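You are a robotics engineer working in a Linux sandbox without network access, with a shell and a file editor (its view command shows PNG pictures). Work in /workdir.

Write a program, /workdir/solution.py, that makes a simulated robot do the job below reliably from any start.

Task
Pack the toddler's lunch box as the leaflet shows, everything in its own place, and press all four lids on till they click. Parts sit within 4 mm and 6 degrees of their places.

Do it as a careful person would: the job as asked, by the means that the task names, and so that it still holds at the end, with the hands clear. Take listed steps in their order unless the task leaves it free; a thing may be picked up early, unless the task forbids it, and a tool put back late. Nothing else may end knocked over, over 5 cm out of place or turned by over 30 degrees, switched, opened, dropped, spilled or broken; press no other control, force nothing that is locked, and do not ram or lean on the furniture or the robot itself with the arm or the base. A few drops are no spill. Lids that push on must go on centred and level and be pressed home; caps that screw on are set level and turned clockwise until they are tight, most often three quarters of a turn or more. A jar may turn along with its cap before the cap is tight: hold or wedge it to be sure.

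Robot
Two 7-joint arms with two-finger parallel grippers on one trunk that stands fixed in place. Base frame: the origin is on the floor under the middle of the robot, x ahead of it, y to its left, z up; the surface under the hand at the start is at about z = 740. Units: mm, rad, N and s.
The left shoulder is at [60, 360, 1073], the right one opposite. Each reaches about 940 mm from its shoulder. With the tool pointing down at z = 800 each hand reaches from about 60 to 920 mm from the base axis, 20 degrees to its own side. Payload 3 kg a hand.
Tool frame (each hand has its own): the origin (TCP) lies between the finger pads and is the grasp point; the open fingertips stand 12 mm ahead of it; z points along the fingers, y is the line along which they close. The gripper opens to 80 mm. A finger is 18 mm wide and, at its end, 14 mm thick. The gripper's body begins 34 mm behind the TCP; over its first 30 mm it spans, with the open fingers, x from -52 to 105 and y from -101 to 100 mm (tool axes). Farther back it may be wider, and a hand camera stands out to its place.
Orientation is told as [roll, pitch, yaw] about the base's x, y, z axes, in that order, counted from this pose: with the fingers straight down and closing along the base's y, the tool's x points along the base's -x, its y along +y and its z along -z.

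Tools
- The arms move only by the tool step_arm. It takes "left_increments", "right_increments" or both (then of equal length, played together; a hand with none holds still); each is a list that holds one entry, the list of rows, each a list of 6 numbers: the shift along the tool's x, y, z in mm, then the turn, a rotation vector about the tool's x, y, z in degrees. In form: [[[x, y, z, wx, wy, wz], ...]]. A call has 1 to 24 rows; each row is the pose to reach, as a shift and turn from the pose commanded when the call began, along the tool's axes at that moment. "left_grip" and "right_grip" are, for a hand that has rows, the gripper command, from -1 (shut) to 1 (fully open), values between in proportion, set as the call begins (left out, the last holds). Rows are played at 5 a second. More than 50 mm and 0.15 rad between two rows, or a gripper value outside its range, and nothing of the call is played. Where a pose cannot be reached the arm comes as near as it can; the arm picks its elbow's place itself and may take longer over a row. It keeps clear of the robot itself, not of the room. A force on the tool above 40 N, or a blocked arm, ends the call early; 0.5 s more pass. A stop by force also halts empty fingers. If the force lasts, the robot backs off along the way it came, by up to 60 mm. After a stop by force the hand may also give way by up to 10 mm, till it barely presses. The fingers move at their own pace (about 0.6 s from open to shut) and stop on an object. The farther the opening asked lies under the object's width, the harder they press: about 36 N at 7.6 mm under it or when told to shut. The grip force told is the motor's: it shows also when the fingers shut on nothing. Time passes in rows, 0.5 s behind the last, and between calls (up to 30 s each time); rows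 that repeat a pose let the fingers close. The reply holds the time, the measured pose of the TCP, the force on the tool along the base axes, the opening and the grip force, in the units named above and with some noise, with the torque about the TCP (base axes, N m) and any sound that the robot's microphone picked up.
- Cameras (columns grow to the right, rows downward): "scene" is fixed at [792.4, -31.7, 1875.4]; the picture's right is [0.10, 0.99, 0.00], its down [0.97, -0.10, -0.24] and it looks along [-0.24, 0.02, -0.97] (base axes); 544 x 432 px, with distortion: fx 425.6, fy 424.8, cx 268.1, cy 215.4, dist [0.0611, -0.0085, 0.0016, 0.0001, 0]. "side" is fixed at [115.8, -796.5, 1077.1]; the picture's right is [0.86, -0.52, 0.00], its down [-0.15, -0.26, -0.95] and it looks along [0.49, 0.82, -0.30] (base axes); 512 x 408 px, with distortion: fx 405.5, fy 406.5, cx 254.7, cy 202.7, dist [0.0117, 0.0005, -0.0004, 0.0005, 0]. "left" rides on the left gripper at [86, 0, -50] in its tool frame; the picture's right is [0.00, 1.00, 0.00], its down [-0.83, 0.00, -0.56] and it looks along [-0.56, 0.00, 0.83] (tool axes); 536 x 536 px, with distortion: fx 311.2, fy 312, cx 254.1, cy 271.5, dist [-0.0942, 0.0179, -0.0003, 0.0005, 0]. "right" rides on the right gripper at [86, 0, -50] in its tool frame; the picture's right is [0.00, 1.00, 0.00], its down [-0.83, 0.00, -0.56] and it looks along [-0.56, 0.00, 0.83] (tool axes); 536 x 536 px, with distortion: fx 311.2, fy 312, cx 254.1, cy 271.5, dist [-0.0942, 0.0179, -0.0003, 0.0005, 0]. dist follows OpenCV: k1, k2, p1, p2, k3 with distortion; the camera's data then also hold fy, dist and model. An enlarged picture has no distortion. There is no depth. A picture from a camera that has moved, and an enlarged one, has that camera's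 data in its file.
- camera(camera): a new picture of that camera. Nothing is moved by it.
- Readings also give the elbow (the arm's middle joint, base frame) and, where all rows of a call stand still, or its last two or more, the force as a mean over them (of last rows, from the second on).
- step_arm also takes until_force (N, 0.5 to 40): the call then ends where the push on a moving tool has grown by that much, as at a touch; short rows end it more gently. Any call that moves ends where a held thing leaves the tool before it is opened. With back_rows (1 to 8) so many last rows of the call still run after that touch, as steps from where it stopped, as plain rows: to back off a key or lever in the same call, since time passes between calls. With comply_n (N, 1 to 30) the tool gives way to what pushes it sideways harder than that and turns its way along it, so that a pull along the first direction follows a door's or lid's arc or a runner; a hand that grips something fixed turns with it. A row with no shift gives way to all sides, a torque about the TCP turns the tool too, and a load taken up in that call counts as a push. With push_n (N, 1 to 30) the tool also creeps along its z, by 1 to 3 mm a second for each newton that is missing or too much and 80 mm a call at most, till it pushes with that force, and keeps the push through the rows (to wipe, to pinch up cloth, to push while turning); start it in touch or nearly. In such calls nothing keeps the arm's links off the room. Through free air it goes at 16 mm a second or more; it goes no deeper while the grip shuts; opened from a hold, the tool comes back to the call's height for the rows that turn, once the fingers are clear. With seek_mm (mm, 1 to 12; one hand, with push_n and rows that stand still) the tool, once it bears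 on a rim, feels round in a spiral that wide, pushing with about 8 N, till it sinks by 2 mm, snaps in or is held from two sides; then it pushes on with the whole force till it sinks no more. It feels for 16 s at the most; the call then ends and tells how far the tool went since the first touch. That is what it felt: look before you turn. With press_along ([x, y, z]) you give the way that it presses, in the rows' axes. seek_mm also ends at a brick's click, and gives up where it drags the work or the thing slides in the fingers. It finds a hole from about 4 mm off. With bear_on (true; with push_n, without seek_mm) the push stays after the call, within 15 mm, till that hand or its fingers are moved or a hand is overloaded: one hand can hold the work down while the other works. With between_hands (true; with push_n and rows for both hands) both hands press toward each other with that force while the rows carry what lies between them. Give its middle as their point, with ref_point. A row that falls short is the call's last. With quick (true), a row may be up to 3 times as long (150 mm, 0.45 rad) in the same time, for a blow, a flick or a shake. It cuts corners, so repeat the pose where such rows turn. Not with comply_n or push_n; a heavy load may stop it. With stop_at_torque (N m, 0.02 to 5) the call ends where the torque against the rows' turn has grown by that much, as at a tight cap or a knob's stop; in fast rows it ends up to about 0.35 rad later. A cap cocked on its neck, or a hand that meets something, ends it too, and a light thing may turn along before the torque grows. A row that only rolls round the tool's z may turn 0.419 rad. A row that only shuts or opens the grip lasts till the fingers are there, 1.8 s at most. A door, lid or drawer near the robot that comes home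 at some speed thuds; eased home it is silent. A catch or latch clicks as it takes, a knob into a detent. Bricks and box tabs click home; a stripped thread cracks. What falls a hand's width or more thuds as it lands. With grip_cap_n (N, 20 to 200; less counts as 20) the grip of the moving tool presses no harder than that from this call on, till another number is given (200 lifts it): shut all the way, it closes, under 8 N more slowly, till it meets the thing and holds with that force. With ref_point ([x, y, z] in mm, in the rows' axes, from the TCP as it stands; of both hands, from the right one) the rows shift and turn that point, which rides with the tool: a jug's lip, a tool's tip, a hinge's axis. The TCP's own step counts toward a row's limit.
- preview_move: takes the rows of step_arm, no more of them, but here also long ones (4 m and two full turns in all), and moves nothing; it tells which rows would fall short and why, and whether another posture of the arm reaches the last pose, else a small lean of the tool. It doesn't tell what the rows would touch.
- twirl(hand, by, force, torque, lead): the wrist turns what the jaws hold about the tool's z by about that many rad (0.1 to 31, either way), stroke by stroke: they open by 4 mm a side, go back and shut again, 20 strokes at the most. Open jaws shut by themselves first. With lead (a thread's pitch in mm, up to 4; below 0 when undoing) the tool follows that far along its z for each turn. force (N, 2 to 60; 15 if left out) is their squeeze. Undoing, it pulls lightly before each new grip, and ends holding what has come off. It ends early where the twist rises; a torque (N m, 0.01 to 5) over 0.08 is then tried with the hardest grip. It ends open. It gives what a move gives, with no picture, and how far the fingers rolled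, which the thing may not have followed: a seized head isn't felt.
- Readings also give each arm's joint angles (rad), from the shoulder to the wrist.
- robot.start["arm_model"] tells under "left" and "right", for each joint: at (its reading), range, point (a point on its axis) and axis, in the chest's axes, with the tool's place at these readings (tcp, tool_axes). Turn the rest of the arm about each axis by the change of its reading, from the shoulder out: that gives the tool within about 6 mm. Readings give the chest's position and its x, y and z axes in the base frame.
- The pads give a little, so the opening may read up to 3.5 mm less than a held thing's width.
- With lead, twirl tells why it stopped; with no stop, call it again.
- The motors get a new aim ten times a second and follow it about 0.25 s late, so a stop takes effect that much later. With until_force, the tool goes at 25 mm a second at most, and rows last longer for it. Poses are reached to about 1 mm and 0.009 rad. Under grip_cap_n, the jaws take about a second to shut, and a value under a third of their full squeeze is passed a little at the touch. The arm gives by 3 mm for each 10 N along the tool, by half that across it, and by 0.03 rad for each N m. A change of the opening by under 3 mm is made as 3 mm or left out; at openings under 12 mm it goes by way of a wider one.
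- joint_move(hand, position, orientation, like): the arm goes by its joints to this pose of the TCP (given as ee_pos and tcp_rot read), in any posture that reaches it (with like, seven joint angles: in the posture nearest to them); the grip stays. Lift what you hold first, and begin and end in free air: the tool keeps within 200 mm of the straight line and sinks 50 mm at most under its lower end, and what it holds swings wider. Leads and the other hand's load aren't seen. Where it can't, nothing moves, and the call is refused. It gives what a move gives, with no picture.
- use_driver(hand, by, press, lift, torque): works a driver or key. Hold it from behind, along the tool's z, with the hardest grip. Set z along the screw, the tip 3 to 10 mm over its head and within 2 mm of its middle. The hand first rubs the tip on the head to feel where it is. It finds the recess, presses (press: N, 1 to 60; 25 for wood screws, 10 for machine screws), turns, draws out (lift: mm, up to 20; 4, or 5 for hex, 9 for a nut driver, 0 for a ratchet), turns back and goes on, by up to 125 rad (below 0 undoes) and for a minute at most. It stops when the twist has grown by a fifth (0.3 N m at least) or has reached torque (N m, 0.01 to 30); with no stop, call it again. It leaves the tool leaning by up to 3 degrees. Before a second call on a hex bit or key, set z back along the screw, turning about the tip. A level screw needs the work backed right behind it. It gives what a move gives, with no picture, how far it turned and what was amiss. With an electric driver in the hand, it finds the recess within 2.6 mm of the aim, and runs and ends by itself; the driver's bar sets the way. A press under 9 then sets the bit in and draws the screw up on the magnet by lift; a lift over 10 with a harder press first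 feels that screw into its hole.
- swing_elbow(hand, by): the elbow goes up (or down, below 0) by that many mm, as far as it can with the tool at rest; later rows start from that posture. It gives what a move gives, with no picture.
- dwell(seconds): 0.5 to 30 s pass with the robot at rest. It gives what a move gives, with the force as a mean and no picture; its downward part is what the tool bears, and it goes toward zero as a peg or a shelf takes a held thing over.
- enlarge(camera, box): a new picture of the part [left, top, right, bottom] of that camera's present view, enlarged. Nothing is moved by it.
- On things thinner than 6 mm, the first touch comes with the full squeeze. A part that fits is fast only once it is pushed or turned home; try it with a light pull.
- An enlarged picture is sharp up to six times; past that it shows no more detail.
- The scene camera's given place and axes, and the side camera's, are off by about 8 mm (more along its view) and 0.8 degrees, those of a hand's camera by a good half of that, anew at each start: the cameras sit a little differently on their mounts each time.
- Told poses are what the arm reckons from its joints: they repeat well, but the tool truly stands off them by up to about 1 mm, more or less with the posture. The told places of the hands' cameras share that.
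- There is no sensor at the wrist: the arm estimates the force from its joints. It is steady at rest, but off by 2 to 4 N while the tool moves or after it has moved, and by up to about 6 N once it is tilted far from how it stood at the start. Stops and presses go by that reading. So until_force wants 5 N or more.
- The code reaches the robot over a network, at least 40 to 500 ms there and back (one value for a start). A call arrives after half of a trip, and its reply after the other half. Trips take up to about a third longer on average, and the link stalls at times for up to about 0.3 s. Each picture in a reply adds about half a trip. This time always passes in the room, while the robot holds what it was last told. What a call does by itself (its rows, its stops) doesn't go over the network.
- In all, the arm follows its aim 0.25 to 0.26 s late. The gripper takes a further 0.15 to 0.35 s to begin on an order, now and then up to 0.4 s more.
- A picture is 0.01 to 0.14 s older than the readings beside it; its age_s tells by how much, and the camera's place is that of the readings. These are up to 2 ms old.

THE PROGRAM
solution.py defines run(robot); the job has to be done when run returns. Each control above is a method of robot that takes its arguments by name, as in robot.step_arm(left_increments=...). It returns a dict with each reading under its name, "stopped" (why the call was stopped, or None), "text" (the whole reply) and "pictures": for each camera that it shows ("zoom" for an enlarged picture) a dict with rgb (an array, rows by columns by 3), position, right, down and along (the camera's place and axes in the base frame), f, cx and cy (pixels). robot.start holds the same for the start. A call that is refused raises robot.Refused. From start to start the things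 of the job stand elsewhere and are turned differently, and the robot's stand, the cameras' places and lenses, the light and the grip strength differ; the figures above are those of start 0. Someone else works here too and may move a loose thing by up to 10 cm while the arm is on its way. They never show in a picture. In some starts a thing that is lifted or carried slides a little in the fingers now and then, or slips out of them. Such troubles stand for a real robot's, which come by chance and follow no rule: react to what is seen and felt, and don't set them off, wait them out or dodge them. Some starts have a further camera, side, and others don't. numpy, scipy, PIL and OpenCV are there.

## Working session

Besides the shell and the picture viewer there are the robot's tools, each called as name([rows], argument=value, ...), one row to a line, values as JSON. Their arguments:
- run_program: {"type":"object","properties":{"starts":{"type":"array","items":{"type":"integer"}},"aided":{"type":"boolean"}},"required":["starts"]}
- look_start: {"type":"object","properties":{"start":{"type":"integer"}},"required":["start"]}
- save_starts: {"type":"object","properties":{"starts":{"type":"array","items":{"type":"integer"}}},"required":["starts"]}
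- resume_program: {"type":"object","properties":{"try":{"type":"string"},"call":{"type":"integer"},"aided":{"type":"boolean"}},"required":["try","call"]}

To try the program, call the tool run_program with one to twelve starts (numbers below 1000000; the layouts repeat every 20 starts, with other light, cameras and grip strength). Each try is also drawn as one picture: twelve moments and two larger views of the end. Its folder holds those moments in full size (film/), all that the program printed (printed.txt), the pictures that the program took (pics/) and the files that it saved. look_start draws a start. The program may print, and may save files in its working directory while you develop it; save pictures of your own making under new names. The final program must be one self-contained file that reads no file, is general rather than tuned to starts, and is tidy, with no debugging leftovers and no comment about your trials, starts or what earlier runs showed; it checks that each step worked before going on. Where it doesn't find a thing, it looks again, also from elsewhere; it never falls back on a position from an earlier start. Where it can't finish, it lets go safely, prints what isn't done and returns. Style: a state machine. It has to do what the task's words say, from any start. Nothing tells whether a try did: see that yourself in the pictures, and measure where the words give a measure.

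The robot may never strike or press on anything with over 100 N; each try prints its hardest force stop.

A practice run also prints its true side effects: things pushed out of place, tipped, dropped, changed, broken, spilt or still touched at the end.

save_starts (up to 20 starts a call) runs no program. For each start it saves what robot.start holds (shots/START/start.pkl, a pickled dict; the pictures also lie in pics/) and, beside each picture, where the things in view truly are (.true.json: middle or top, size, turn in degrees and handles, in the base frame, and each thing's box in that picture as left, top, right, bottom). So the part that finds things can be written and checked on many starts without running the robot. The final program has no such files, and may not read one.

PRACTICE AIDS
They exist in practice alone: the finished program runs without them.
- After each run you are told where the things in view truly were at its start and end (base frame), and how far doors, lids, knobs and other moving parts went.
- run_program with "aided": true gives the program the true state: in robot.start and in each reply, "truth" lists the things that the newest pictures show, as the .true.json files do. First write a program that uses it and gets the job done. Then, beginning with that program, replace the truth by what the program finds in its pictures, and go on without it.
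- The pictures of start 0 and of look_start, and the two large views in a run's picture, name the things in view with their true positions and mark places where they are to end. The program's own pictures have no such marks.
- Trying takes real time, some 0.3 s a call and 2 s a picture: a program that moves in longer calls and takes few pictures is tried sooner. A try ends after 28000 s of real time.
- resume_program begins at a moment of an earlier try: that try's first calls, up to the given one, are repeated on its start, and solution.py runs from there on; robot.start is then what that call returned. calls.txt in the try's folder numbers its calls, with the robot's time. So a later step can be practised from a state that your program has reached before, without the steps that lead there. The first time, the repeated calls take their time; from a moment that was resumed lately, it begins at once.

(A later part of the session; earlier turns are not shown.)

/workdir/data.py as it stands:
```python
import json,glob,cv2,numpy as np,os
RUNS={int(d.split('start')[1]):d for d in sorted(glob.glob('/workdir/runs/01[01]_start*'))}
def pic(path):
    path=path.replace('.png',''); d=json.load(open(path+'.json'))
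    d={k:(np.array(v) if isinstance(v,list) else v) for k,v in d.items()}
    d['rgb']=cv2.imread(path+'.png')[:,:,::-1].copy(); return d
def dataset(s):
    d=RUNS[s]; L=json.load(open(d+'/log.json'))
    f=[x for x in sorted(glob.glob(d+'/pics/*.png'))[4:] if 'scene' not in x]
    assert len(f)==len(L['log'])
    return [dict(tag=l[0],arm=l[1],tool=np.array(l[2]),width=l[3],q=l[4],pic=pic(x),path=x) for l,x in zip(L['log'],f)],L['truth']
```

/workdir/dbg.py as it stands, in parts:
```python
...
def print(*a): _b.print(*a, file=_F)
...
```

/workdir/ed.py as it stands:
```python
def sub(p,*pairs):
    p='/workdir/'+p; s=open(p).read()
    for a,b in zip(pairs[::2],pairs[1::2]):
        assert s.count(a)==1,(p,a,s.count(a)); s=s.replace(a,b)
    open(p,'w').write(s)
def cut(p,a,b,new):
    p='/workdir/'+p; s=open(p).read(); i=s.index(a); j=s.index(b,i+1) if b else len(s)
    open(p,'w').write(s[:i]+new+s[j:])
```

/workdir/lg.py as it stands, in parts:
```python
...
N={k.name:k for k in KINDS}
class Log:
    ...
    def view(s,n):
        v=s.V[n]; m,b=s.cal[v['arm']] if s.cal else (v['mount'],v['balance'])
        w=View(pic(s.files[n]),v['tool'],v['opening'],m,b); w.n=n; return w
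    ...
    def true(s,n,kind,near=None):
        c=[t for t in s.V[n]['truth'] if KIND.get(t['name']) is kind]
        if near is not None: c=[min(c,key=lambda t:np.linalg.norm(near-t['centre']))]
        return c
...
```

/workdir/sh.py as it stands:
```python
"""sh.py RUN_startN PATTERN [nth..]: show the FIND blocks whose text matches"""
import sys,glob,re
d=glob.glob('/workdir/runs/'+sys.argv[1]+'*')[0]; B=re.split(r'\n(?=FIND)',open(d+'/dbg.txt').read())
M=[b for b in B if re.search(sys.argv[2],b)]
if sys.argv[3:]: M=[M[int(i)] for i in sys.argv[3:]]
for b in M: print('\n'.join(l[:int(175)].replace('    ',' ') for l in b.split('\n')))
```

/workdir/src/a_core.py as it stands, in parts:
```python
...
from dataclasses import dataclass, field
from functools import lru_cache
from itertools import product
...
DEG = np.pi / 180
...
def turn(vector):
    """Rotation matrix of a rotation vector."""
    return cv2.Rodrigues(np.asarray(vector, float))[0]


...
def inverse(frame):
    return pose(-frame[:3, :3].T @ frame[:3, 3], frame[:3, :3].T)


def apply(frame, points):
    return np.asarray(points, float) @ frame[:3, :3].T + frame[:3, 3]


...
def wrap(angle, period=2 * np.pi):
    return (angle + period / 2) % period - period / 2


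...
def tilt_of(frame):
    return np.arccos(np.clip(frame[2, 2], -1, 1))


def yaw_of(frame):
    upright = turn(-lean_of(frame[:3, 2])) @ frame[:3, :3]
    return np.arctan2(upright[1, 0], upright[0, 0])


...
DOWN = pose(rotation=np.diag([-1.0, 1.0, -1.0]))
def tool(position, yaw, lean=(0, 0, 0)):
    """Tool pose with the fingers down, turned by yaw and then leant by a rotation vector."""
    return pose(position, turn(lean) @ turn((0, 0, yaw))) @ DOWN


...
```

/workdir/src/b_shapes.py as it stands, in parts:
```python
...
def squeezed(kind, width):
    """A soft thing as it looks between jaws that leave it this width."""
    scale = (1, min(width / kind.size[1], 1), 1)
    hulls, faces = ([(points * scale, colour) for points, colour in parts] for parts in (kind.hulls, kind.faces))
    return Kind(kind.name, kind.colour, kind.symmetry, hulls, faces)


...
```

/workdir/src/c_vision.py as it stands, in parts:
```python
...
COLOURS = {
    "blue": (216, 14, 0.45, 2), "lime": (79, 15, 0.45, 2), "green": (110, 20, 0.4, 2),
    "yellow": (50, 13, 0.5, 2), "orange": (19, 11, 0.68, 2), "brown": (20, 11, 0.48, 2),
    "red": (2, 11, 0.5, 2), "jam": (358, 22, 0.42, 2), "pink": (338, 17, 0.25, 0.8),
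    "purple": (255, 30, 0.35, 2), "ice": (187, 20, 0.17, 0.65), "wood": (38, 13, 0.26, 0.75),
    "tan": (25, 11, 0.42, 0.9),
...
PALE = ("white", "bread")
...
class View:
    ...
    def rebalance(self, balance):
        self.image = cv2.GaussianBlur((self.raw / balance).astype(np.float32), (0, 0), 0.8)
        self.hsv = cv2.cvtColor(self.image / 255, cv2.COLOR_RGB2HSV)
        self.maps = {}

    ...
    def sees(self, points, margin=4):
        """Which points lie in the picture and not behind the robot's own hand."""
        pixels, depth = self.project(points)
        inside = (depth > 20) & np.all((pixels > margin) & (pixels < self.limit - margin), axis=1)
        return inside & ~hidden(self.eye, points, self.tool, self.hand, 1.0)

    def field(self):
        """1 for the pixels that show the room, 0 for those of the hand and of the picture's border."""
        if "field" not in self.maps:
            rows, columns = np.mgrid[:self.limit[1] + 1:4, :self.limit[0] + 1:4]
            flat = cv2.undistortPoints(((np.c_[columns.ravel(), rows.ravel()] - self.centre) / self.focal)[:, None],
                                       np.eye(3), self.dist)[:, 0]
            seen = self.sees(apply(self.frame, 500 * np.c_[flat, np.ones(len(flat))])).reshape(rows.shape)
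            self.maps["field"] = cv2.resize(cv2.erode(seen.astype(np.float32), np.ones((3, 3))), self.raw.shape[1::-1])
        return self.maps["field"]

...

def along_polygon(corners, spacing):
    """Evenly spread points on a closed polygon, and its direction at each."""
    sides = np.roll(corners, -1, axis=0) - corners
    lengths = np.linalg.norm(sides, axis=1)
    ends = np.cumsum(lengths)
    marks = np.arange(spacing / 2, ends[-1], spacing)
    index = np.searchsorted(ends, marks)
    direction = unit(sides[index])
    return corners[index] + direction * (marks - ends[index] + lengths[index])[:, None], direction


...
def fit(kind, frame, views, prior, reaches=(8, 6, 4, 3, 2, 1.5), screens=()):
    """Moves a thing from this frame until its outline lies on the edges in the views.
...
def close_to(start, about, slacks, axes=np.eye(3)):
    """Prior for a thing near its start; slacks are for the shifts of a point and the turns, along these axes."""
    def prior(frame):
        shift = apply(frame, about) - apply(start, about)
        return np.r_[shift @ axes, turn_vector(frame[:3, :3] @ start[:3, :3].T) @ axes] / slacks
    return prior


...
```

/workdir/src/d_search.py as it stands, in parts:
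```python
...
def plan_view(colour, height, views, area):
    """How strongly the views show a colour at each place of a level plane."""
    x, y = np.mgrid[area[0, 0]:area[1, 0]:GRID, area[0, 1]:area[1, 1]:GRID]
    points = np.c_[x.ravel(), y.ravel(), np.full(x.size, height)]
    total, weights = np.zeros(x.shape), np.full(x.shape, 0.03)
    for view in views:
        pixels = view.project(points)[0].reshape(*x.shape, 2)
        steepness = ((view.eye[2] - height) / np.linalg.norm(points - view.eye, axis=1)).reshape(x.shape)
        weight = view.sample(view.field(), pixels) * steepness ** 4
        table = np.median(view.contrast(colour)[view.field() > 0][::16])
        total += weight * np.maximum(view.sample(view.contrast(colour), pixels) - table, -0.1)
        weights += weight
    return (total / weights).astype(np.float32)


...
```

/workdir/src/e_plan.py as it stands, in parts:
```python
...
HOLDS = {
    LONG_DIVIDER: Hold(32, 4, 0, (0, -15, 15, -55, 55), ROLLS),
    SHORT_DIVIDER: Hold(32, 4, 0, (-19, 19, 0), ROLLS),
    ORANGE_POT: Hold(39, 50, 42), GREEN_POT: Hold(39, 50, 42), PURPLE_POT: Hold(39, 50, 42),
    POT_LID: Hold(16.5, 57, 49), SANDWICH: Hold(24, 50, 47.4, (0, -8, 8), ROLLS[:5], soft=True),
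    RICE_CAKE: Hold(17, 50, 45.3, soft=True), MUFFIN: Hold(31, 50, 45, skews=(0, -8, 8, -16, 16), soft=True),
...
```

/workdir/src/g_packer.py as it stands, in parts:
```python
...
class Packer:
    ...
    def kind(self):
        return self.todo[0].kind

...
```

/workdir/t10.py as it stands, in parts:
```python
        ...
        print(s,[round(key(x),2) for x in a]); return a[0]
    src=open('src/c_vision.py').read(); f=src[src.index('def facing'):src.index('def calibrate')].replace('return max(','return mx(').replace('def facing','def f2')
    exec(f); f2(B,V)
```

```bash
cd /workdir; cat > e2.py <<'EOF'
from ed import *
sub('src/a_core.py','from functools import lru_cache','from functools import cached_property, lru_cache')
sub('src/c_vision.py','''        self.hsv = cv2.cvtColor(self.image / 255, cv2.COLOR_RGB2HSV)
''','')
cut('src/c_vision.py','    def field(self):','def along_polygon','''    @cached_property
    def field(self):
        """1 for the pixels that show the room, 0 for those of the hand and of the picture's border."""
        rows, columns = np.mgrid[:self.limit[1] + 1:4, :self.limit[0] + 1:4]
        flat = cv2.undistortPoints(((np.c_[columns.ravel(), rows.ravel()] - self.centre) / self.focal)[:, None],
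                                   np.eye(3), self.dist)[:, 0]
        seen = self.sees(apply(self.frame, 500 * np.c_[flat, np.ones(len(flat))])).reshape(rows.shape)
        return cv2.resize(cv2.erode(seen.astype(np.uint8), np.ones((3, 3))), self.raw.shape[1::-1])

    def sample(self, image, pixels):
        return cv2.remap(image, pixels.astype(np.float32), None, cv2.INTER_LINEAR, borderMode=cv2.BORDER_REPLICATE)

    def likeness(self, colour):
        """For each pixel, from 0 to 1, how well it has this colour."""
        middle, spread, least, most = COLOURS[colour]
        hue, saturation, value = cv2.split(cv2.cvtColor(self.image / 255, cv2.COLOR_RGB2HSV))
        terms = [(spread - abs(wrap(hue - middle, 360))) / 6, (saturation - least) / 0.12,
                 (most - saturation) / 0.12, (value - 0.04) / 0.04]
        return np.clip(np.min(terms, axis=0) + 0.5, 0, 1).astype(np.float32)

    def contrast(self, colour):
        """A map that falls where a thing of this colour ends; pale things end where it gets darker."""
        if colour not in self.maps:
            like = self.likeness(colour)
            self.maps = dict(list(self.maps.items())[-1:])      # they are large, so two are kept at most
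            self.maps[colour] = 0.8 * (np.log(self.image[..., 1:] + 12).sum(2) + like) if colour in PALE else like
        return self.maps[colour]


''')
sub('src/d_search.py','view.sample(view.field(), pixels)','view.sample(view.field, pixels)','[view.field() > 0]','[view.field > 0]')
EOF
python e2.py; python v3.py; python sh.py 023_start60 'FIND (ice|muffin)' | grep -v load_in_hand | cut -c1-150
```

```text
base 88
14 views 152
21 268 16.603667736053467
[56. 57. 63. 66. 79. 79. 84. 84. 84. 84. 88. 89. 89. 89. 89. 93. 93. 93. 96. 97. 98.]
FIND muffin #271 t587 cpu86 j3 0.4 0.2
  plan left c27 at[636.5 508.6 765.5] pick t23 c8 o69 l0.0 g(0,p0) place z793 fall18 
 relocate muffin v274 s0.91 n107 d[ 0.4 -0.6 -1.6] a17.2 err[-0.2  1.  -1.1] y0.0 t17/20
 close_in muffin v276 s0.83 n121 d[0.1 0.  0.4] a0.0 err[-0.1  1.  -0.7] y0.0 t17/20
 grasp #280 w45.2/1.4
 follow_box lunch box v283 s1.00 n173 d[ 0.1  1.6 -0.3] a0.1 err[-0.4  1.2 -1. ] y0.1 t0/0
 lower #287 d[ 0.3 -0.2  0.1] w45.2/1.2
 follow_box lunch box v291 s1.00 n230 d[-0.1 -0.1 -0. ] a0.0 err[-0.5  1.1 -0.7] y0.2 t0/0
 measure muffin v291 s0.63 n83 d[ 1.3 -3.5 -0.1] a0.1 err[-0.8  0.9  0.6] y0.0 t0/0
 CHECK off[ 1.3 -3.5 -0.1] TRUE-err[-1.5  3.5  0.7] y0.0 t0/0
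  NUDGE check
 follow_box lunch box v297 s0.99 n230 d[ 0.1 -0.1 -0.1] a0.0 err[-0.4  1.  -0.8] y0.1 t0/0
 measure muffin v297 s0.65 n83 d[-0.4  1.  -0.1] a0.1 err[-1.1  0.8  0.5] y0.0 t0/0
 CHECK off[ 0.9 -2.5 -0.2] TRUE-err[-1.5  2.5  0.7] y0.0 t0/0
  NUDGE check
 follow_box lunch box v303 s0.98 n230 d[ 0.1  0.  -0.1] a0.0 err[-0.3  1.  -0.8] y0.2 t0/0
 measure muffin v303 s0.66 n83 d[ 0.1  0.1 -0.1] a0.1 err[-0.9  0.9  0.4] y0.0 t0/0
 CHECK off[ 1.  -2.5 -0.4] TRUE-err[-1.5  2.5  0.7] y0.0 t0/0
  NUDGE check
 follow_box lunch box v309 s1.00 n230 d[-0.1  0.  -0.1] a0.0 err[-0.4  1.1 -0.7] y0.1 t0/0
 measure muffin v309 s0.67 n83 d[-0.2  0.2 -0.1] a0.0 err[-0.1  1.2  0.3] y0.0 t0/0
 CHECK off[ 0.8 -2.2 -0.5] TRUE-err[-0.5  2.5  0.7] y0.0 t0/0
FIND ice pack #427 t922 cpu93 j3 0.6 0.2
  plan left c52 at[827.9  43.4 762.8] pick t9 c28 o39 l0.0 g(34,p0) place z809 fall19 
 relocate ice pack v429 s0.99 n89 d[ 0.1  0.7 -0. ] a0.1 err[-0.   2.1 -0.2] y0.3 t0/0
 close_in ice pack v431 s0.99 n89 d[-0.1 -0.1 -0. ] a0.1 err[-0.1  2.  -0.3] y0.2 t0/0
 grasp #434 w20.0/34.0
 follow_box lunch box v437 s1.00 n63 d[-0.6 -0.  -0.2] a0.9 err[-0.9  0.9 -0.8] y0.2 t1/0
  #440 l [663.  -54.7 842. ] F[ 0.2  1.7 -0.6] w19.8/34.0 row 4 (left hand): the force on the tool changed by as much as w 
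ice pack: it does not go down into its place
RECOVER ice pack #440 t950 cpu94 j3 0.3 0.2
 follow_box lunch box v443 s1.00 n63 d[-0.1 -0.  -0.1] a1.2 err[-1.   0.9 -0.8] y0.2 t1/0
  #446 l [663.3 -54.1 842. ] F[3.4 0.1 1.5] w19.8/33.8 row 4 (left hand): the force on the tool changed by as much as w 
ice pack: it does not go down into its place
RECOVER ice pack #446 t960 cpu94 j3 0.3 0.2
 follow_box lunch box v449 s1.00 n63 d[ 0.1  0.2 -0. ] a1.7 err[-1.   1.1 -0.7] y0.2 t1/0
 lower #453 d[0.  0.4 0. ] w19.8/33.6
 follow_box lunch box v457 s1.00 n166 d[ 0.1 -0.5 -0. ] a2.4 err[-0.8  0.6 -0.7] y0.2 t2/0
 measure ice pack v457 s0.96 n60 d[ 0.7 -2.9 -0.1] a3.4 err[ 0.1  0.7 -0.3] y0.2 t3/0
 CHECK off[ 0.7 -2.8 -0. ] TRUE-err[ 0.   3.  -0.2] y0.0 t0/0
  NUDGE check
 follow_box lunch box v463 s1.00 n96 d[ 0.3  0.7 -0.1] a3.4 err[-0.5  1.2 -0.7] y0.2 t3/0
 measure ice pack v463 s1.00 n50 d[-1.3  2.8 -0. ] a4.8 err[ 0.1  1.2 -0.3] y0.1 t4/0
 CHECK off[-0.7  0.1  0. ] TRUE-err[ 1.   0.  -0.2] y0.0 t0/0
  NUDGE check
 follow_box lunch box v469 s1.00 n98 d[-0.1  0.2  0. ] a4.8 err[-0.7  1.4 -0.7] y0.2 t4/0
 measure ice pack v469 s1.00 n50 d[ 0.5 -0.1 -0. ] a6.8 err[-0.5  2.3 -0.3] y0.1 t5/0
 CHECK off[-0.2  0.1  0.2] TRUE-err[ 0.   1.  -0.2] y0.0 t0/0
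  NUDGE check
 follow_box lunch box v475 s1.00 n98 d[0.1 0.1 0.1] a6.8 err[-0.6  1.4 -0.6] y0.2 t5/0
 measure ice pack v475 s0.99 n50 d[-0.2  0.3  0. ] a9.6 err[-0.6  1.7 -0.2] y0.1 t7/0
 CHECK off[-0.4  0.5  0.5] TRUE-err[ 0.   0.  -0.2] y0.0 t0/0
  NUDGE check
 follow_box lunch box v481 s1.00 n98 d[0.3 0.  0.3] a9.6 err[-0.3  1.4 -0.5] y0.2 t7/0
 measure ice pack v481 s0.97 n50 d[-0.3 -0.3  0.1] a13.5 err[0.4 2.5 0.1] y-0.0 t10/0
 CHECK off[-0.7  0.6  1.3] TRUE-err[ 1.   1.  -0.2] y0.0 t0/0
```

```bash
cd /workdir; python sh.py 023_start60 'FIND ice' | head -12 | cut -c1-150; python sh.py 023_start58 'FIND ice' | cut -c1-150 | head -24; grep -h "mounts" runs/023_start{58,60,63,64}/dbg.txt; python sh.py 023_start63 'FIND sandwich' | grep -v load_in | cut -c1-150 | head -50
```

```text
FIND ice pack #427 t922 cpu93 j3 0.6 0.2
  plan left c52 at[827.9  43.4 762.8] pick t9 c28 o39 l0.0 g(34,p0) place z809 fall19 
 relocate ice pack v429 s0.99 n89 d[ 0.1  0.7 -0. ] a0.1 err[-0.   2.1 -0.2] y0.3 t0/0
 close_in ice pack v431 s0.99 n89 d[-0.1 -0.1 -0. ] a0.1 err[-0.1  2.  -0.3] y0.2 t0/0
 grasp #434 w20.0/34.0
 load_in_hand ice pack v437 s0.90 n80 d[ 1.4  1.1 -1. ] a0.2 err[0.1 1.7 0.2] y0.1 t0/4
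 follow_box lunch box v437 s1.00 n63 d[-0.6 -0.  -0.2] a0.9 err[-0.9  0.9 -0.8] y0.2 t1/0
  #440 l [663.  -54.7 842. ] F[ 0.2  1.7 -0.6] w19.8/34.0 row 4 (left hand): the force on the tool changed by as much as w 
ice pack: it does not go down into its place
RECOVER ice pack #440 t950 cpu94 j3 0.3 0.2
 load_in_hand ice pack v443 s0.90 n80 d[ 1.4  1.2 -1. ] a0.2 err[-0.3  2.3 -0.2] y0.1 t0/4
 follow_box lunch box v443 s1.00 n63 d[-0.1 -0.  -0.1] a1.2 err[-1.   0.9 -0.8] y0.2 t1/0
FIND ice pack #400 t765 cpu87 j3 0.1 0.1
  plan left c48 at[846.9 120.4 762.9] pick t9 c27 o39 l0.0 g(0,p0) place z809 fall19 
 relocate ice pack v402 s1.00 n89 d[-1.1 -0.2 -0.1] a0.1 err[-1.2 -0.8 -0.3] y0.4 t0/0
 close_in ice pack v404 s0.96 n89 d[-0.3  0.2 -0.1] a0.1 err[-1.5 -0.6 -0.4] y0.4 t0/0
 grasp #407 w19.6/34.8
 load_in_hand ice pack v410 s0.69 n77 d[-1.8 -1.6 -0.3] a0.1 err[ 0.2 -1.   0.7] y0.4 t0/3
 load_in_hand ice pack v410 s0.79 n77 d[-1.8 -2.1  2.4] a1.9 err[ 0.2 -1.5  0.4] y0.4 t2/3
 follow_box lunch box v410 s0.99 n80 d[ 0.6 -0.3  0.1] a0.0 err[-0.3 -1.8 -0.6] y0.3 t0/0
 lower #414 d[-0.2  0.1  0.6] w19.6/34.0
 follow_box lunch box v418 s1.00 n169 d[-0.3  0.   0.1] a0.0 err[-0.6 -1.8 -0.6] y0.3 t0/0
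 measure ice pack v418 s0.91 n61 d[-0.4 -2.7 -0. ] a0.0 err[-0.8 -2.2 -0.2] y-0.7 t0/0
 CHECK off[-0.5 -2.7 -0. ] TRUE-err[-0.4  2.4 -0.2] y-1.0 t0/0
  #420 l [ 671.4 -118.9  809.3] F[-0.9 -1.   0.7] w19.8/0.0 row 5 (left hand): the force on the tool changed by as much as w 
ice pack: it has not gone down into its place
  NUDGE seek_dropped
 follow_box lunch box v425 s1.00 n109 d[-0.  -0.2  0.2] a0.0 err[-0.6 -2.  -0.5] y0.3 t0/0
  SEEK [(array([ 671.3, -118.2,  766.8]), 's0.71', True, 'err[-0.7 -1.2 -0.2] y-0.6 t0/0')] check
 follow_box lunch box v429 s1.00 n83 d[ 0.   0.6 -0. ] a0.0 err[-0.6 -1.4 -0.7] y0.3 t0/0
 measure ice pack v429 s0.79 n75 d[-0.4 -0.2 -0.1] a0.0 err[-1.  -0.8 -0.3] y-0.5 t0/0
 CHECK off[-0.8 -2.7 -0.1] TRUE-err[-0.4  3.4 -0.2] y-1.0 t0/0
  NUDGE check
 follow_box lunch box v435 s1.00 n97 d[ 0.2 -0.8  0.2] a0.0 err[-0.4 -2.3 -0.5] y0.4 t0/0
 measure ice pack v435 s1.00 n50 d[ 0.2  3.1 -0.1] a0.0 err[-0.5 -1.5 -0.4] y-0.5 t0/0
 CHECK off[-0.4  0.4 -0.2] TRUE-err[-0.4  0.4 -0.2] y-1.0 t0/0
 mounts [array([-3.9,  1.4,  0.6,  0.1,  0.5,  0. ]), array([ 3.5, -6.2,  2.1,  0.2, -0.1,  0.1])] missing {}
 mounts [array([ -0.1,  -5.1, -12.6,  -0.2,   0.1,  -0.5]), array([-4.9, -2.2, -3.1, -0.3,  0.2,  0.2])] missing {}
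 mounts [array([-2. ,  2.9,  8.9, -0.1, -0.5,  0.1]), array([ 1.9,  1. , -1. ,  0.1, -0.1, -0.1])] missing {}
 mounts [array([ 0.6,  1.2, -6.6, -0.2,  0. , -0.1]), array([ 1.9, -0.5, -5.7,  0.2, -0.2, -0.3])] missing {}
FIND sandwich #287 t599 cpu82 j3 0.3 0.0
  plan left c42 at[603.3 449.4 751.4] pick t0 c0 o69 l0.0 g(0,p0) place z809 fall41 
 relocate sandwich v289 s0.92 n116 d[ 0.4 -0.  -0.5] a0.4 err[-1.3  0.4 -0.1] y-0.6 t0/0
 close_in sandwich v291 s0.81 n164 d[ 0.3 -0.3  0.1] a0.1 err[-1.   0.1 -0. ] y-0.6 t0/0
 grasp #295 w48.9/6.1
 follow_box lunch box v298 s0.89 n127 d[ 0.2  0.2 -0.1] a0.1 err[-0.4 -0.  -0.7] y0.0 t0/0
 lower #302 d[0.3 0.3 0. ] w48.9/6.0
 follow_box lunch box v306 s0.82 n230 d[-0.2  0.  -0.1] a0.1 err[-0.7 -0.  -0.7] y-0.1 t0/0
 measure sandwich v306 s0.97 n93 d[0.5 0.2 0.4] a0.0 err[ -0.5  -0.2 -10.4] y89.9 t0/0
 CHECK off[0.5 0.2 0.4] TRUE-err[-0.5 -0.5  0. ] y0.0 t0/0
FIND sandwich #326 t677 cpu84 j3 0.3 0.0
  plan right c34 at[486.9  98.6 756.8] pick t5 c3 o69 l0.0 g(1,p8) place z810 fall20 
  #328 unwind
 relocate sandwich v330 s0.68 n115 d[ 2.9  2.4 -0. ] a22.3 err[1.9 1.9 0.7] y2.5 t22/13
sandwich: there is none that a hand can take
RECOVER sandwich #330 t689 cpu85 j3 0.3 0.4
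FIND sandwich #331 t692 cpu85 j3 0.3 0.4
  plan right c36 at[486.9  99.  756.5] pick t7 c5 o69 l0.0 g(1,p8) place z810 fall20 
 relocate sandwich v351 s0.63 n115 d[3.1 2.1 0.8] a20.5 err[2.  2.  1.3] y2.2 t20/13
  plan right c68 at[490.  101.  757.3] pick t18 c35 o64 l3.8 g(9,p8) place z810 fall20 
 relocate sandwich v353 s0.92 n115 d[-2.5 -0.7 -1.5] a13.2 err[-0.5  1.4 -0.2] y0.3 t13/13
 close_in sandwich v355 s0.74 n166 d[0.2 0.1 0.2] a0.6 err[-0.3  1.5  0. ] y0.9 t13/13
 grasp #359 w48.9/9.8
 follow_box lunch box v362 s1.00 n34 d[-0.4  1.   0.1] a0.0 err[-1.2  0.8 -0.5] y-0.1 t0/0
 lower #366 d[-0.4  0.2  0.3] w48.9/9.5
 follow_box lunch box v370 s1.00 n100 d[0.1 0.1 0.1] a0.1 err[-1.1  1.  -0.6] y-0.2 t0/0
 measure sandwich v370 s0.77 n93 d[-0.1 -1.3  1. ] a1.3 err[-1.4  0.3 -9.8] y-89.8 t0/0
 CHECK off[-0.1 -1.3  1. ] TRUE-err[-0.5  0.5  0. ] y-1.0 t0/0
```

```bash
cd /workdir; for d in runs/015_start4* runs/020_start{49,51,52,55,59} runs/023_start{58,60,63,64}; do echo $d; python sh.py $(basename $d) 'FIND muffin' | grep -E "plan|load_in_hand|CHECK" | awk '/load_in/{if(p!~/load_in/)print;p=$0;next}{print;p=$0}' | sed 's/load_in_hand muffin//; s/at\[[^]]*\]//' | cut -c1-100 | tail -3; done
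```

```text
runs/015_start41
  plan left c19  pick t0 c0 o69 l0.0 g(0,p0) place z793 fall18 
  v225 s0.86 n109 d[0.7 1.2 0.6] a0.4 err[ 0.6  0.4 -0.2] y0.0 t0/0
 CHECK off[-0.4  0.3 -0.1] TRUE-err[-0.5  0.5  0.7] y0.0 t0/0
runs/015_start42
runs/015_start43
  plan right c19  pick t0 c0 o69 l0.0 g(0,p0) place z793 fall18 
  v251 s0.89 n109 d[-0.  -0.2  0.5] a0.5 err[ 0.7 -0.2  0.7] y0.0 t0/0
 CHECK off[-0.7  0.3 -0.1] TRUE-err[-0.5 -0.5  0.7] y0.0 t0/0
runs/015_start44
  plan left c49  pick t16 c6 o69 l0.0 g(-2,p16) place z795 fall20 
  v254 s0.87 n115 d[-1.3 -0.1 -0.3] a0.1 err[-2.2  0.3 -0.8] y0.0 t0/0
 CHECK off[-0.2  0.6 -0.2] TRUE-err[-0.4 -0.9  0.7] y0.0 t0/0
runs/015_start45
runs/015_start46
  plan left c19  pick t0 c0 o69 l0.0 g(0,p0) place z793 fall18 
  v333 s0.86 n119 d[-0.8  0.8  0.4] a0.5 err[1.  0.2 0.4] y0.0 t0/1
 CHECK off[-0.5  0.2 -0.1] TRUE-err[-0.5 -0.5  0.7] y0.0 t0/0
runs/015_start47
  plan left c19  pick t0 c0 o69 l0.0 g(0,p0) place z793 fall18 
  v245 s0.87 n113 d[-0.7  0.7  0.2] a0.5 err[-1.4  0.7  0.8] y0.0 t1/1
 CHECK off[-0.5 -0.2 -0.1] TRUE-err[-1.2 -0.2  0.7] y0.0 t0/0
runs/015_start48
runs/020_start49
  plan right c19  pick t0 c0 o69 l0.0 g(0,p0) place z793 fall18 
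  v235 s0.97 n112 d[-0.4  0.1  1. ] a0.4 err[0.1 0.6 0.4] y0.0 t0/0
 CHECK off[-0.6 -0.  -0.2] TRUE-err[-0.2  0.8  0.7] y0.0 t0/0
runs/020_start51
  plan left c19  pick t0 c0 o69 l0.0 g(0,p0) place z793 fall18 
  v247 s0.86 n115 d[0.2 0.8 0.5] a0.3 err[-0.3  0.5  0.5] y0.0 t0/0
 CHECK off[ 0.4  0.2 -0.2] TRUE-err[-0.2 -0.6  0.7] y0.0 t0/0
runs/020_start52
  plan left c20  pick t0 c1 o69 l0.0 g(0,p0) place z793 fall18 
  v241 s0.94 n115 d[-0.6  1.1  1.2] a0.5 err[-0.3  0.5  0.2] y0.0 t0/1
 CHECK off[ 0.4  0.5 -0.2] TRUE-err[ 0.  -1.3  0.7] y0.0 t0/0
runs/020_start55
  plan left c20  pick t0 c1 o69 l0.0 g(0,p0) place z793 fall18 
  v269 s0.88 n114 d[0.2 0.1 0.9] a0.4 err[-0.8 -0.5  0.6] y0.0 t0/1
 CHECK off[-0.6 -0.7 -0.2] TRUE-err[0.  0.7 0.7] y0.0 t0/0
runs/020_start59
 CHECK off[-2.9 -0.2 -0.2] TRUE-err[2.5 0.5 0.7] y0.0 t0/0
 CHECK off[-2.7 -0.3 -0.4] TRUE-err[2.5 0.5 0.7] y0.0 t0/0
 CHECK off[-2.5 -0.3 -0.6] TRUE-err[2.5 0.5 0.7] y0.0 t0/0
runs/023_start58
  plan left c20  pick t0 c0 o69 l0.0 g(0,p0) place z793 fall18 
  v274 s0.88 n114 d[-2.1 -1.2  0.7] a0.6 err[-0.9 -1.3  1.2] y0.0 t1/0
 CHECK off[ 0.1  1.1 -0.1] TRUE-err[-1.2 -2.2  0.7] y0.0 t0/0
runs/023_start60
 CHECK off[ 0.9 -2.5 -0.2] TRUE-err[-1.5  2.5  0.7] y0.0 t0/0
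 CHECK off[ 1.  -2.5 -0.4] TRUE-err[-1.5  2.5  0.7] y0.0 t0/0
 CHECK off[ 0.8 -2.2 -0.5] TRUE-err[-0.5  2.5  0.7] y0.0 t0/0
runs/023_start63
  plan left c19  pick t0 c0 o69 l0.0 g(0,p0) place z793 fall18 
  v260 s0.99 n115 d[-2.3  0.4  1. ] a0.8 err[-1.5  0.8  0.6] y0.0 t1/0
 CHECK off[ 0.1  1.2 -0.3] TRUE-err[-0.5 -1.5  0.7] y0.0 t0/0
runs/023_start64
  plan left c49  pick t16 c6 o69 l0.0 g(-2,p16) place z795 fall20 
  v241 s0.84 n117 d[-1.2 -0.8 -0.5] a0.1 err[-2.2 -0.9 -0.3] y0.0 t0/0
 CHECK off[ 0.8  0.2 -0.2] TRUE-err[-1.4 -0.9  0.7] y0.0 t0/0
```

```bash
cd /workdir; for d in 020_start59 023_start60 023_start58; do echo $d; python sh.py $d 'FIND muffin' | grep -vE "follow|measure|NUDGE" | sed 's/ muffin//; s/at\[[^]]*\]//' | cut -c1-130 | head -24; done
```

```text
020_start59
FIND #225 t419 cpu28 j3 0.3 0.3
  plan left c35  pick t8 c3 o69 l0.0 g(-1,p8) place z794 fall19 
 relocate v228 s0.93 n113 d[-0.9  0.8 -0.3] a2.3 err[-1.9 -0.1  0.4] y0.0 t0/0
 close_in v230 s0.94 n123 d[ 0.5 -0.9 -0.1] a0.1 err[-1.4 -1.1  0.3] y0.0 t0/0
  #234 l [851.7 238.7 771.5] F[-1.7  2.9  0.7] w38.9/10.5 row 3 (left hand): the held thing left the tool; the commanded p 
 grasp #235 w44.9/1.7
 load_in_hand v238 s0.85 n115 d[-0.3  0.5  1.1] a0.1 err[-0.7  0.6  0.9] y0.0 t0/0
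 load_in_hand v238 s0.84 n120 d[-0.1  0.6  4.2] a0.3 err[-0.5  0.7  1. ] y0.0 t0/0
 lower #242 d[-0.2  0.7  0.7] w44.9/1.8
 CHECK off[-2.9 -0.2 -0.2] TRUE-err[2.5 0.5 0.7] y0.0 t0/0
 CHECK off[-2.7 -0.3 -0.4] TRUE-err[2.5 0.5 0.7] y0.0 t0/0
 CHECK off[-2.5 -0.3 -0.6] TRUE-err[2.5 0.5 0.7] y0.0 t0/0
023_start60
FIND #271 t587 cpu86 j3 0.4 0.2
  plan left c27  pick t23 c8 o69 l0.0 g(0,p0) place z793 fall18 
 relocate v274 s0.91 n107 d[ 0.4 -0.6 -1.6] a17.2 err[-0.2  1.  -1.1] y0.0 t17/20
 close_in v276 s0.83 n121 d[0.1 0.  0.4] a0.0 err[-0.1  1.  -0.7] y0.0 t17/20
 grasp #280 w45.2/1.4
 load_in_hand v283 s0.72 n117 d[-1.8  1.8 -0.3] a0.2 err[-1.7  2.4  0.5] y0.0 t0/5
 load_in_hand v283 s0.77 n118 d[-1.6  1.7  2.6] a1.3 err[-1.5  2.3  0.3] y0.0 t1/5
 lower #287 d[ 0.3 -0.2  0.1] w45.2/1.2
 CHECK off[ 1.3 -3.5 -0.1] TRUE-err[-1.5  3.5  0.7] y0.0 t0/0
 CHECK off[ 0.9 -2.5 -0.2] TRUE-err[-1.5  2.5  0.7] y0.0 t0/0
 CHECK off[ 1.  -2.5 -0.4] TRUE-err[-1.5  2.5  0.7] y0.0 t0/0
 CHECK off[ 0.8 -2.2 -0.5] TRUE-err[-0.5  2.5  0.7] y0.0 t0/0
023_start58
FIND #231 t449 cpu80 j3 0.3 0.4
  plan left c82  pick t40 c16 o69 l0.0 g(5,p40) place z780 fall0 VIA [620.  300.  749.6]
 relocate v235 s1.00 n83 d[-1.4  0.7 -0.2] a0.2 err[-1.2 -0.4  0.5] y0.0 t0/0
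 close_in v237 s1.00 n82 d[ 0.1 -0.  -0.4] a0.0 err[-1.2 -0.5  0.1] y0.0 t0/0
 grasp #241 w45.4/0.6
 load_in_hand v245 s0.95 n67 d[-2.  -0.9 -0.3] a0.1 err[-0.3 -1.6 -1.6] y0.0 t1/1
 lower #249 d[ 0.2 -0.2  0.7] w45.4/1.2
FIND #251 t495 cpu81 j3 0.5 0.0
  plan left c20  pick t0 c0 o69 l0.0 g(0,p0) place z793 fall18 
 relocate v253 s0.89 n107 d[ 0.1  0.4 -0.6] a10.8 err[ 0.4 -1.8  0.4] y0.0 t0/0
 close_in v255 s0.84 n120 d[ 0.4 -0.3 -0.4] a0.2 err[ 0.8 -2.1  0. ] y0.0 t0/0
  #259 l [620.9 299.6 779.9] F[ 0.6 -2.   0.6] w42.7/3.6 row 3 (left hand): the held thing left the tool; the commanded p 
 grasp #260 w37.3/8.9
muffin: it slipped out of the fingers
RECOVER #268 t525 cpu81 j3 0.4 0.0
 load_in_hand v274 s0.88 n114 d[-2.1 -1.2  0.7] a0.6 err[-0.9 -1.3  1.2] y0.0 t1/0
 load_in_hand v274 s0.86 n114 d[-2.8 -1.2  4. ] a2.3 err[-1.6 -1.2  1.5] y0.0 t2/0
 lower #279 d[0.  0.3 0.1] w45.2/0.9
 CHECK off[ 0.1  1.1 -0.1] TRUE-err[-1.2 -2.2  0.7] y0.0 t0/0
```

```bash
cd /workdir; cat > v4.py <<'EOF'
from lg import *
import collections
R=collections.defaultdict(list); S=(0.003,0.01,0.02,0.04)
for d in ['015_start%d'%k for k in (41,43,44,46,47)]+['020_start%d'%k for k in (49,51,52,55,59)]+['023_start%d'%k for k in (58,60,63,64)]:
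    L=Log(d); seen=set()
    for who,name,f0,f1,sc,ns in L.fits:
        if who!='load_in_hand' or ns[0] in seen or name in('box lid','pot lid'): continue
        n=ns[0]; seen.add(n); kind=N[name]; v=L.view(n); op=L.V[n]['opening']
        try: t=L.true(n,kind,apply(f1,kind.middle))[0]
        except Exception: continue
        shape=squeezed(kind,op+1) if HOLDS[kind].soft else kind
        pads, axes = apply(inverse(f0), v.tool[:3, 3]), turn((0, 0, yaw_of(v.tool @ DOWN)))
        row=[]
        for s in S:
            b=fit(shape,f0,[v],close_to(f0,pads,(1,1,0.4,s,0.005,0.003),axes),(4,2.5,1.5))
            row+=[tilt_of(b.frame)/DEG-t['tilt'],b.score,((b.frame[:3,3]-t['centre'])@axes)[1]]
        R[name.split()[-1] if 'pot' in name else name].append(row)
        if t['tilt']>=3: print(d,n,name,t['tilt'],np.round(row,2).tolist())
for k,v in R.items():
    v=np.array(v); print('%-14s n%d'%(k,len(v)),' | '.join('tilt %.1f/%.1f s%.2f y%.2f'%(abs(v[:,3*i]).mean(),abs(v[:,3*i]).max(),v[:,3*i+1].mean(),v[:,3*i+2].std()) for i in range(len(S))))
EOF
python v4.py
```

```text
015_start41 293 rice cake 5 [-4.54, 0.66, 1.28, -4.28, 0.67, 1.18, -2.89, 0.75, 0.91, -1.06, 0.77, 0.65]
015_start41 295 rice cake 5 [-4.73, 0.62, 1.46, -4.27, 0.65, 1.34, -2.6, 0.67, 1.08, -0.78, 0.69, 0.81]
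015_start41 335 fork 5 [-4.77, 0.78, -0.14, -4.79, 0.8, -0.15, -4.4, 0.79, -0.2, -3.42, 0.78, -0.32]
015_start41 354 spoon 3 [-2.71, 0.81, 0.36, -2.83, 0.81, 0.34, -2.72, 0.81, 0.27, -1.69, 0.82, 0.13]
015_start43 359 fork 5 [-4.77, 0.67, -0.21, -4.86, 0.67, -0.22, -4.83, 0.67, -0.27, -4.07, 0.67, -0.38]
015_start46 294 muffin 76 [0.96, 0.53, 1.23, 0.95, 0.53, 1.24, 0.95, 0.53, 1.23, 0.96, 0.52, 1.09]
015_start46 442 rice cake 5 [-4.24, 0.72, 0.42, -4.06, 0.74, 0.48, -3.17, 0.8, 0.58, -1.99, 0.84, 0.73]
015_start46 481 fork 6 [-5.65, 0.62, 0.76, -5.53, 0.62, 0.81, -4.62, 0.64, 0.92, -2.7, 0.72, 1.15]
015_start47 414 spoon 5 [-4.73, 0.82, 1.57, -4.68, 0.82, 1.56, -4.46, 0.81, 1.52, -3.78, 0.83, 1.41]
020_start49 341 fork 6 [-5.71, 0.63, 0.48, -5.51, 0.65, 0.51, -4.84, 0.65, 0.56, -3.48, 0.67, 0.73]
020_start49 366 spoon 4 [-3.48, 0.93, -0.19, -3.65, 0.93, -0.22, -3.71, 0.93, -0.31, -2.84, 0.93, -0.47]
020_start51 355 fork 3 [-2.69, 0.7, -0.44, -2.68, 0.7, -0.42, -2.43, 0.7, -0.37, -1.76, 0.7, -0.3]
020_start51 375 spoon 3 [-2.82, 0.72, -0.25, -2.73, 0.72, -0.23, -2.48, 0.71, -0.18, -1.73, 0.69, -0.09]
020_start52 345 fork 5 [-4.96, 0.74, -0.14, -4.72, 0.75, -0.12, -4.08, 0.74, -0.05, -2.79, 0.76, 0.07]
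020_start55 381 fork 3 [-2.66, 0.8, -0.08, -2.6, 0.77, -0.03, -2.37, 0.77, 0.0, -1.69, 0.8, 0.08]
020_start55 408 spoon 3 [-2.63, 0.84, 0.06, -2.65, 0.82, 0.06, -2.66, 0.83, 0.02, -2.43, 0.82, -0.04]
020_start59 397 spoon 6 [-5.42, 0.83, -2.14, -5.42, 0.83, -2.11, -5.23, 0.84, -2.03, -4.37, 0.84, -1.84]
023_start58 373 fork 3 [-2.86, 0.74, 0.73, -2.79, 0.74, 0.74, -2.42, 0.73, 0.78, -1.64, 0.74, 0.86]
023_start58 410 ice pack 3 [-2.74, 0.69, -1.1, -1.08, 0.79, -2.33, -0.35, 0.79, -2.83, -0.11, 0.79, -2.99]
023_start60 283 muffin 5 [-4.67, 0.72, 1.16, -3.64, 0.79, 0.78, -2.09, 0.83, 0.27, -1.07, 0.84, -0.11]
023_start60 437 ice pack 4 [-3.61, 0.9, 1.71, -2.56, 0.9, 0.71, -0.74, 0.91, -0.54, -0.27, 0.91, -0.85]
023_start60 443 ice pack 4 [-3.78, 0.9, 2.33, -2.6, 0.92, 1.35, -1.08, 0.92, 0.3, -0.73, 0.92, 0.07]
023_start60 449 ice pack 3 [-2.56, 0.9, 2.81, -1.98, 0.9, 1.9, -0.65, 0.91, 0.97, -0.26, 0.91, 0.72]
023_start63 236 muffin 25 [-0.84, 0.95, -0.63, -0.83, 0.95, -0.58, -0.83, 0.95, -0.45, -0.8, 0.95, -0.2]
023_start63 362 sandwich 3 [-2.85, 0.73, 1.36, -1.34, 0.75, 1.08, 0.24, 0.76, 0.76, 0.99, 0.76, 0.58]
023_start63 380 fork 5 [-4.89, 0.65, 1.97, -4.75, 0.66, 1.99, -4.22, 0.65, 2.05, -3.03, 0.68, 2.19]
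023_start63 409 spoon 3 [-2.72, 0.9, -0.48, -2.67, 0.9, -0.51, -2.24, 0.9, -0.61, -1.1, 0.92, -0.74]
023_start64 335 fork 3 [-2.7, 0.8, -1.6, -2.68, 0.8, -1.61, -2.61, 0.8, -1.63, -2.37, 0.82, -1.67]
023_start64 354 spoon 3 [-2.78, 0.84, 1.53, -2.78, 0.82, 1.56, -2.35, 0.84, 1.62, -1.1, 0.83, 1.81]
023_start64 373 ice pack 3 [-2.78, 0.72, -0.74, -1.67, 0.85, -1.51, -0.54, 0.93, -2.17, -0.08, 0.9, -2.43]
long divider   n14 tilt 0.4/0.7 s0.95 y1.10 | tilt 0.6/1.6 s0.94 y1.25 | tilt 0.7/1.7 s0.94 y1.27 | tilt 0.6/1.7 s0.94 y1.28
short divider  n29 tilt 0.2/0.6 s0.97 y1.07 | tilt 0.5/1.3 s0.97 y1.18 | tilt 0.6/1.6 s0.97 y1.22 | tilt 0.7/1.7 s0.97 y1.24
pot            n42 tilt 0.3/0.8 s0.89 y0.73 | tilt 0.4/0.9 s0.89 y0.74 | tilt 0.4/0.9 s0.89 y0.74 | tilt 0.4/0.8 s0.89 y0.74
muffin         n24 tilt 0.7/4.7 s0.86 y0.90 | tilt 0.7/3.6 s0.87 y0.90 | tilt 0.6/2.1 s0.87 y0.91 | tilt 0.6/1.1 s0.87 y0.94
rice cake      n35 tilt 1.0/4.7 s0.71 y1.10 | tilt 0.9/4.3 s0.71 y1.10 | tilt 0.8/3.2 s0.72 y1.10 | tilt 0.8/4.2 s0.72 y1.10
sandwich       n28 tilt 0.7/2.8 s0.79 y1.02 | tilt 0.5/1.6 s0.79 y0.99 | tilt 0.5/1.5 s0.79 y0.97 | tilt 0.5/1.5 s0.79 y0.96
fork           n13 tilt 3.5/5.7 s0.72 y0.85 | tilt 3.4/5.5 s0.72 y0.85 | tilt 3.1/4.8 s0.72 y0.87 | tilt 2.3/4.1 s0.74 y0.92
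spoon          n14 tilt 2.1/5.4 s0.85 y0.92 | tilt 2.1/5.4 s0.85 y0.92 | tilt 2.0/5.2 s0.85 y0.92 | tilt 1.6/4.4 s0.85 y0.93
ice pack       n14 tilt 1.3/3.8 s0.80 y1.23 | tilt 0.9/2.6 s0.82 y1.25 | tilt 0.5/1.1 s0.83 y1.31 | tilt 0.4/1.1 s0.83 y1.38
```

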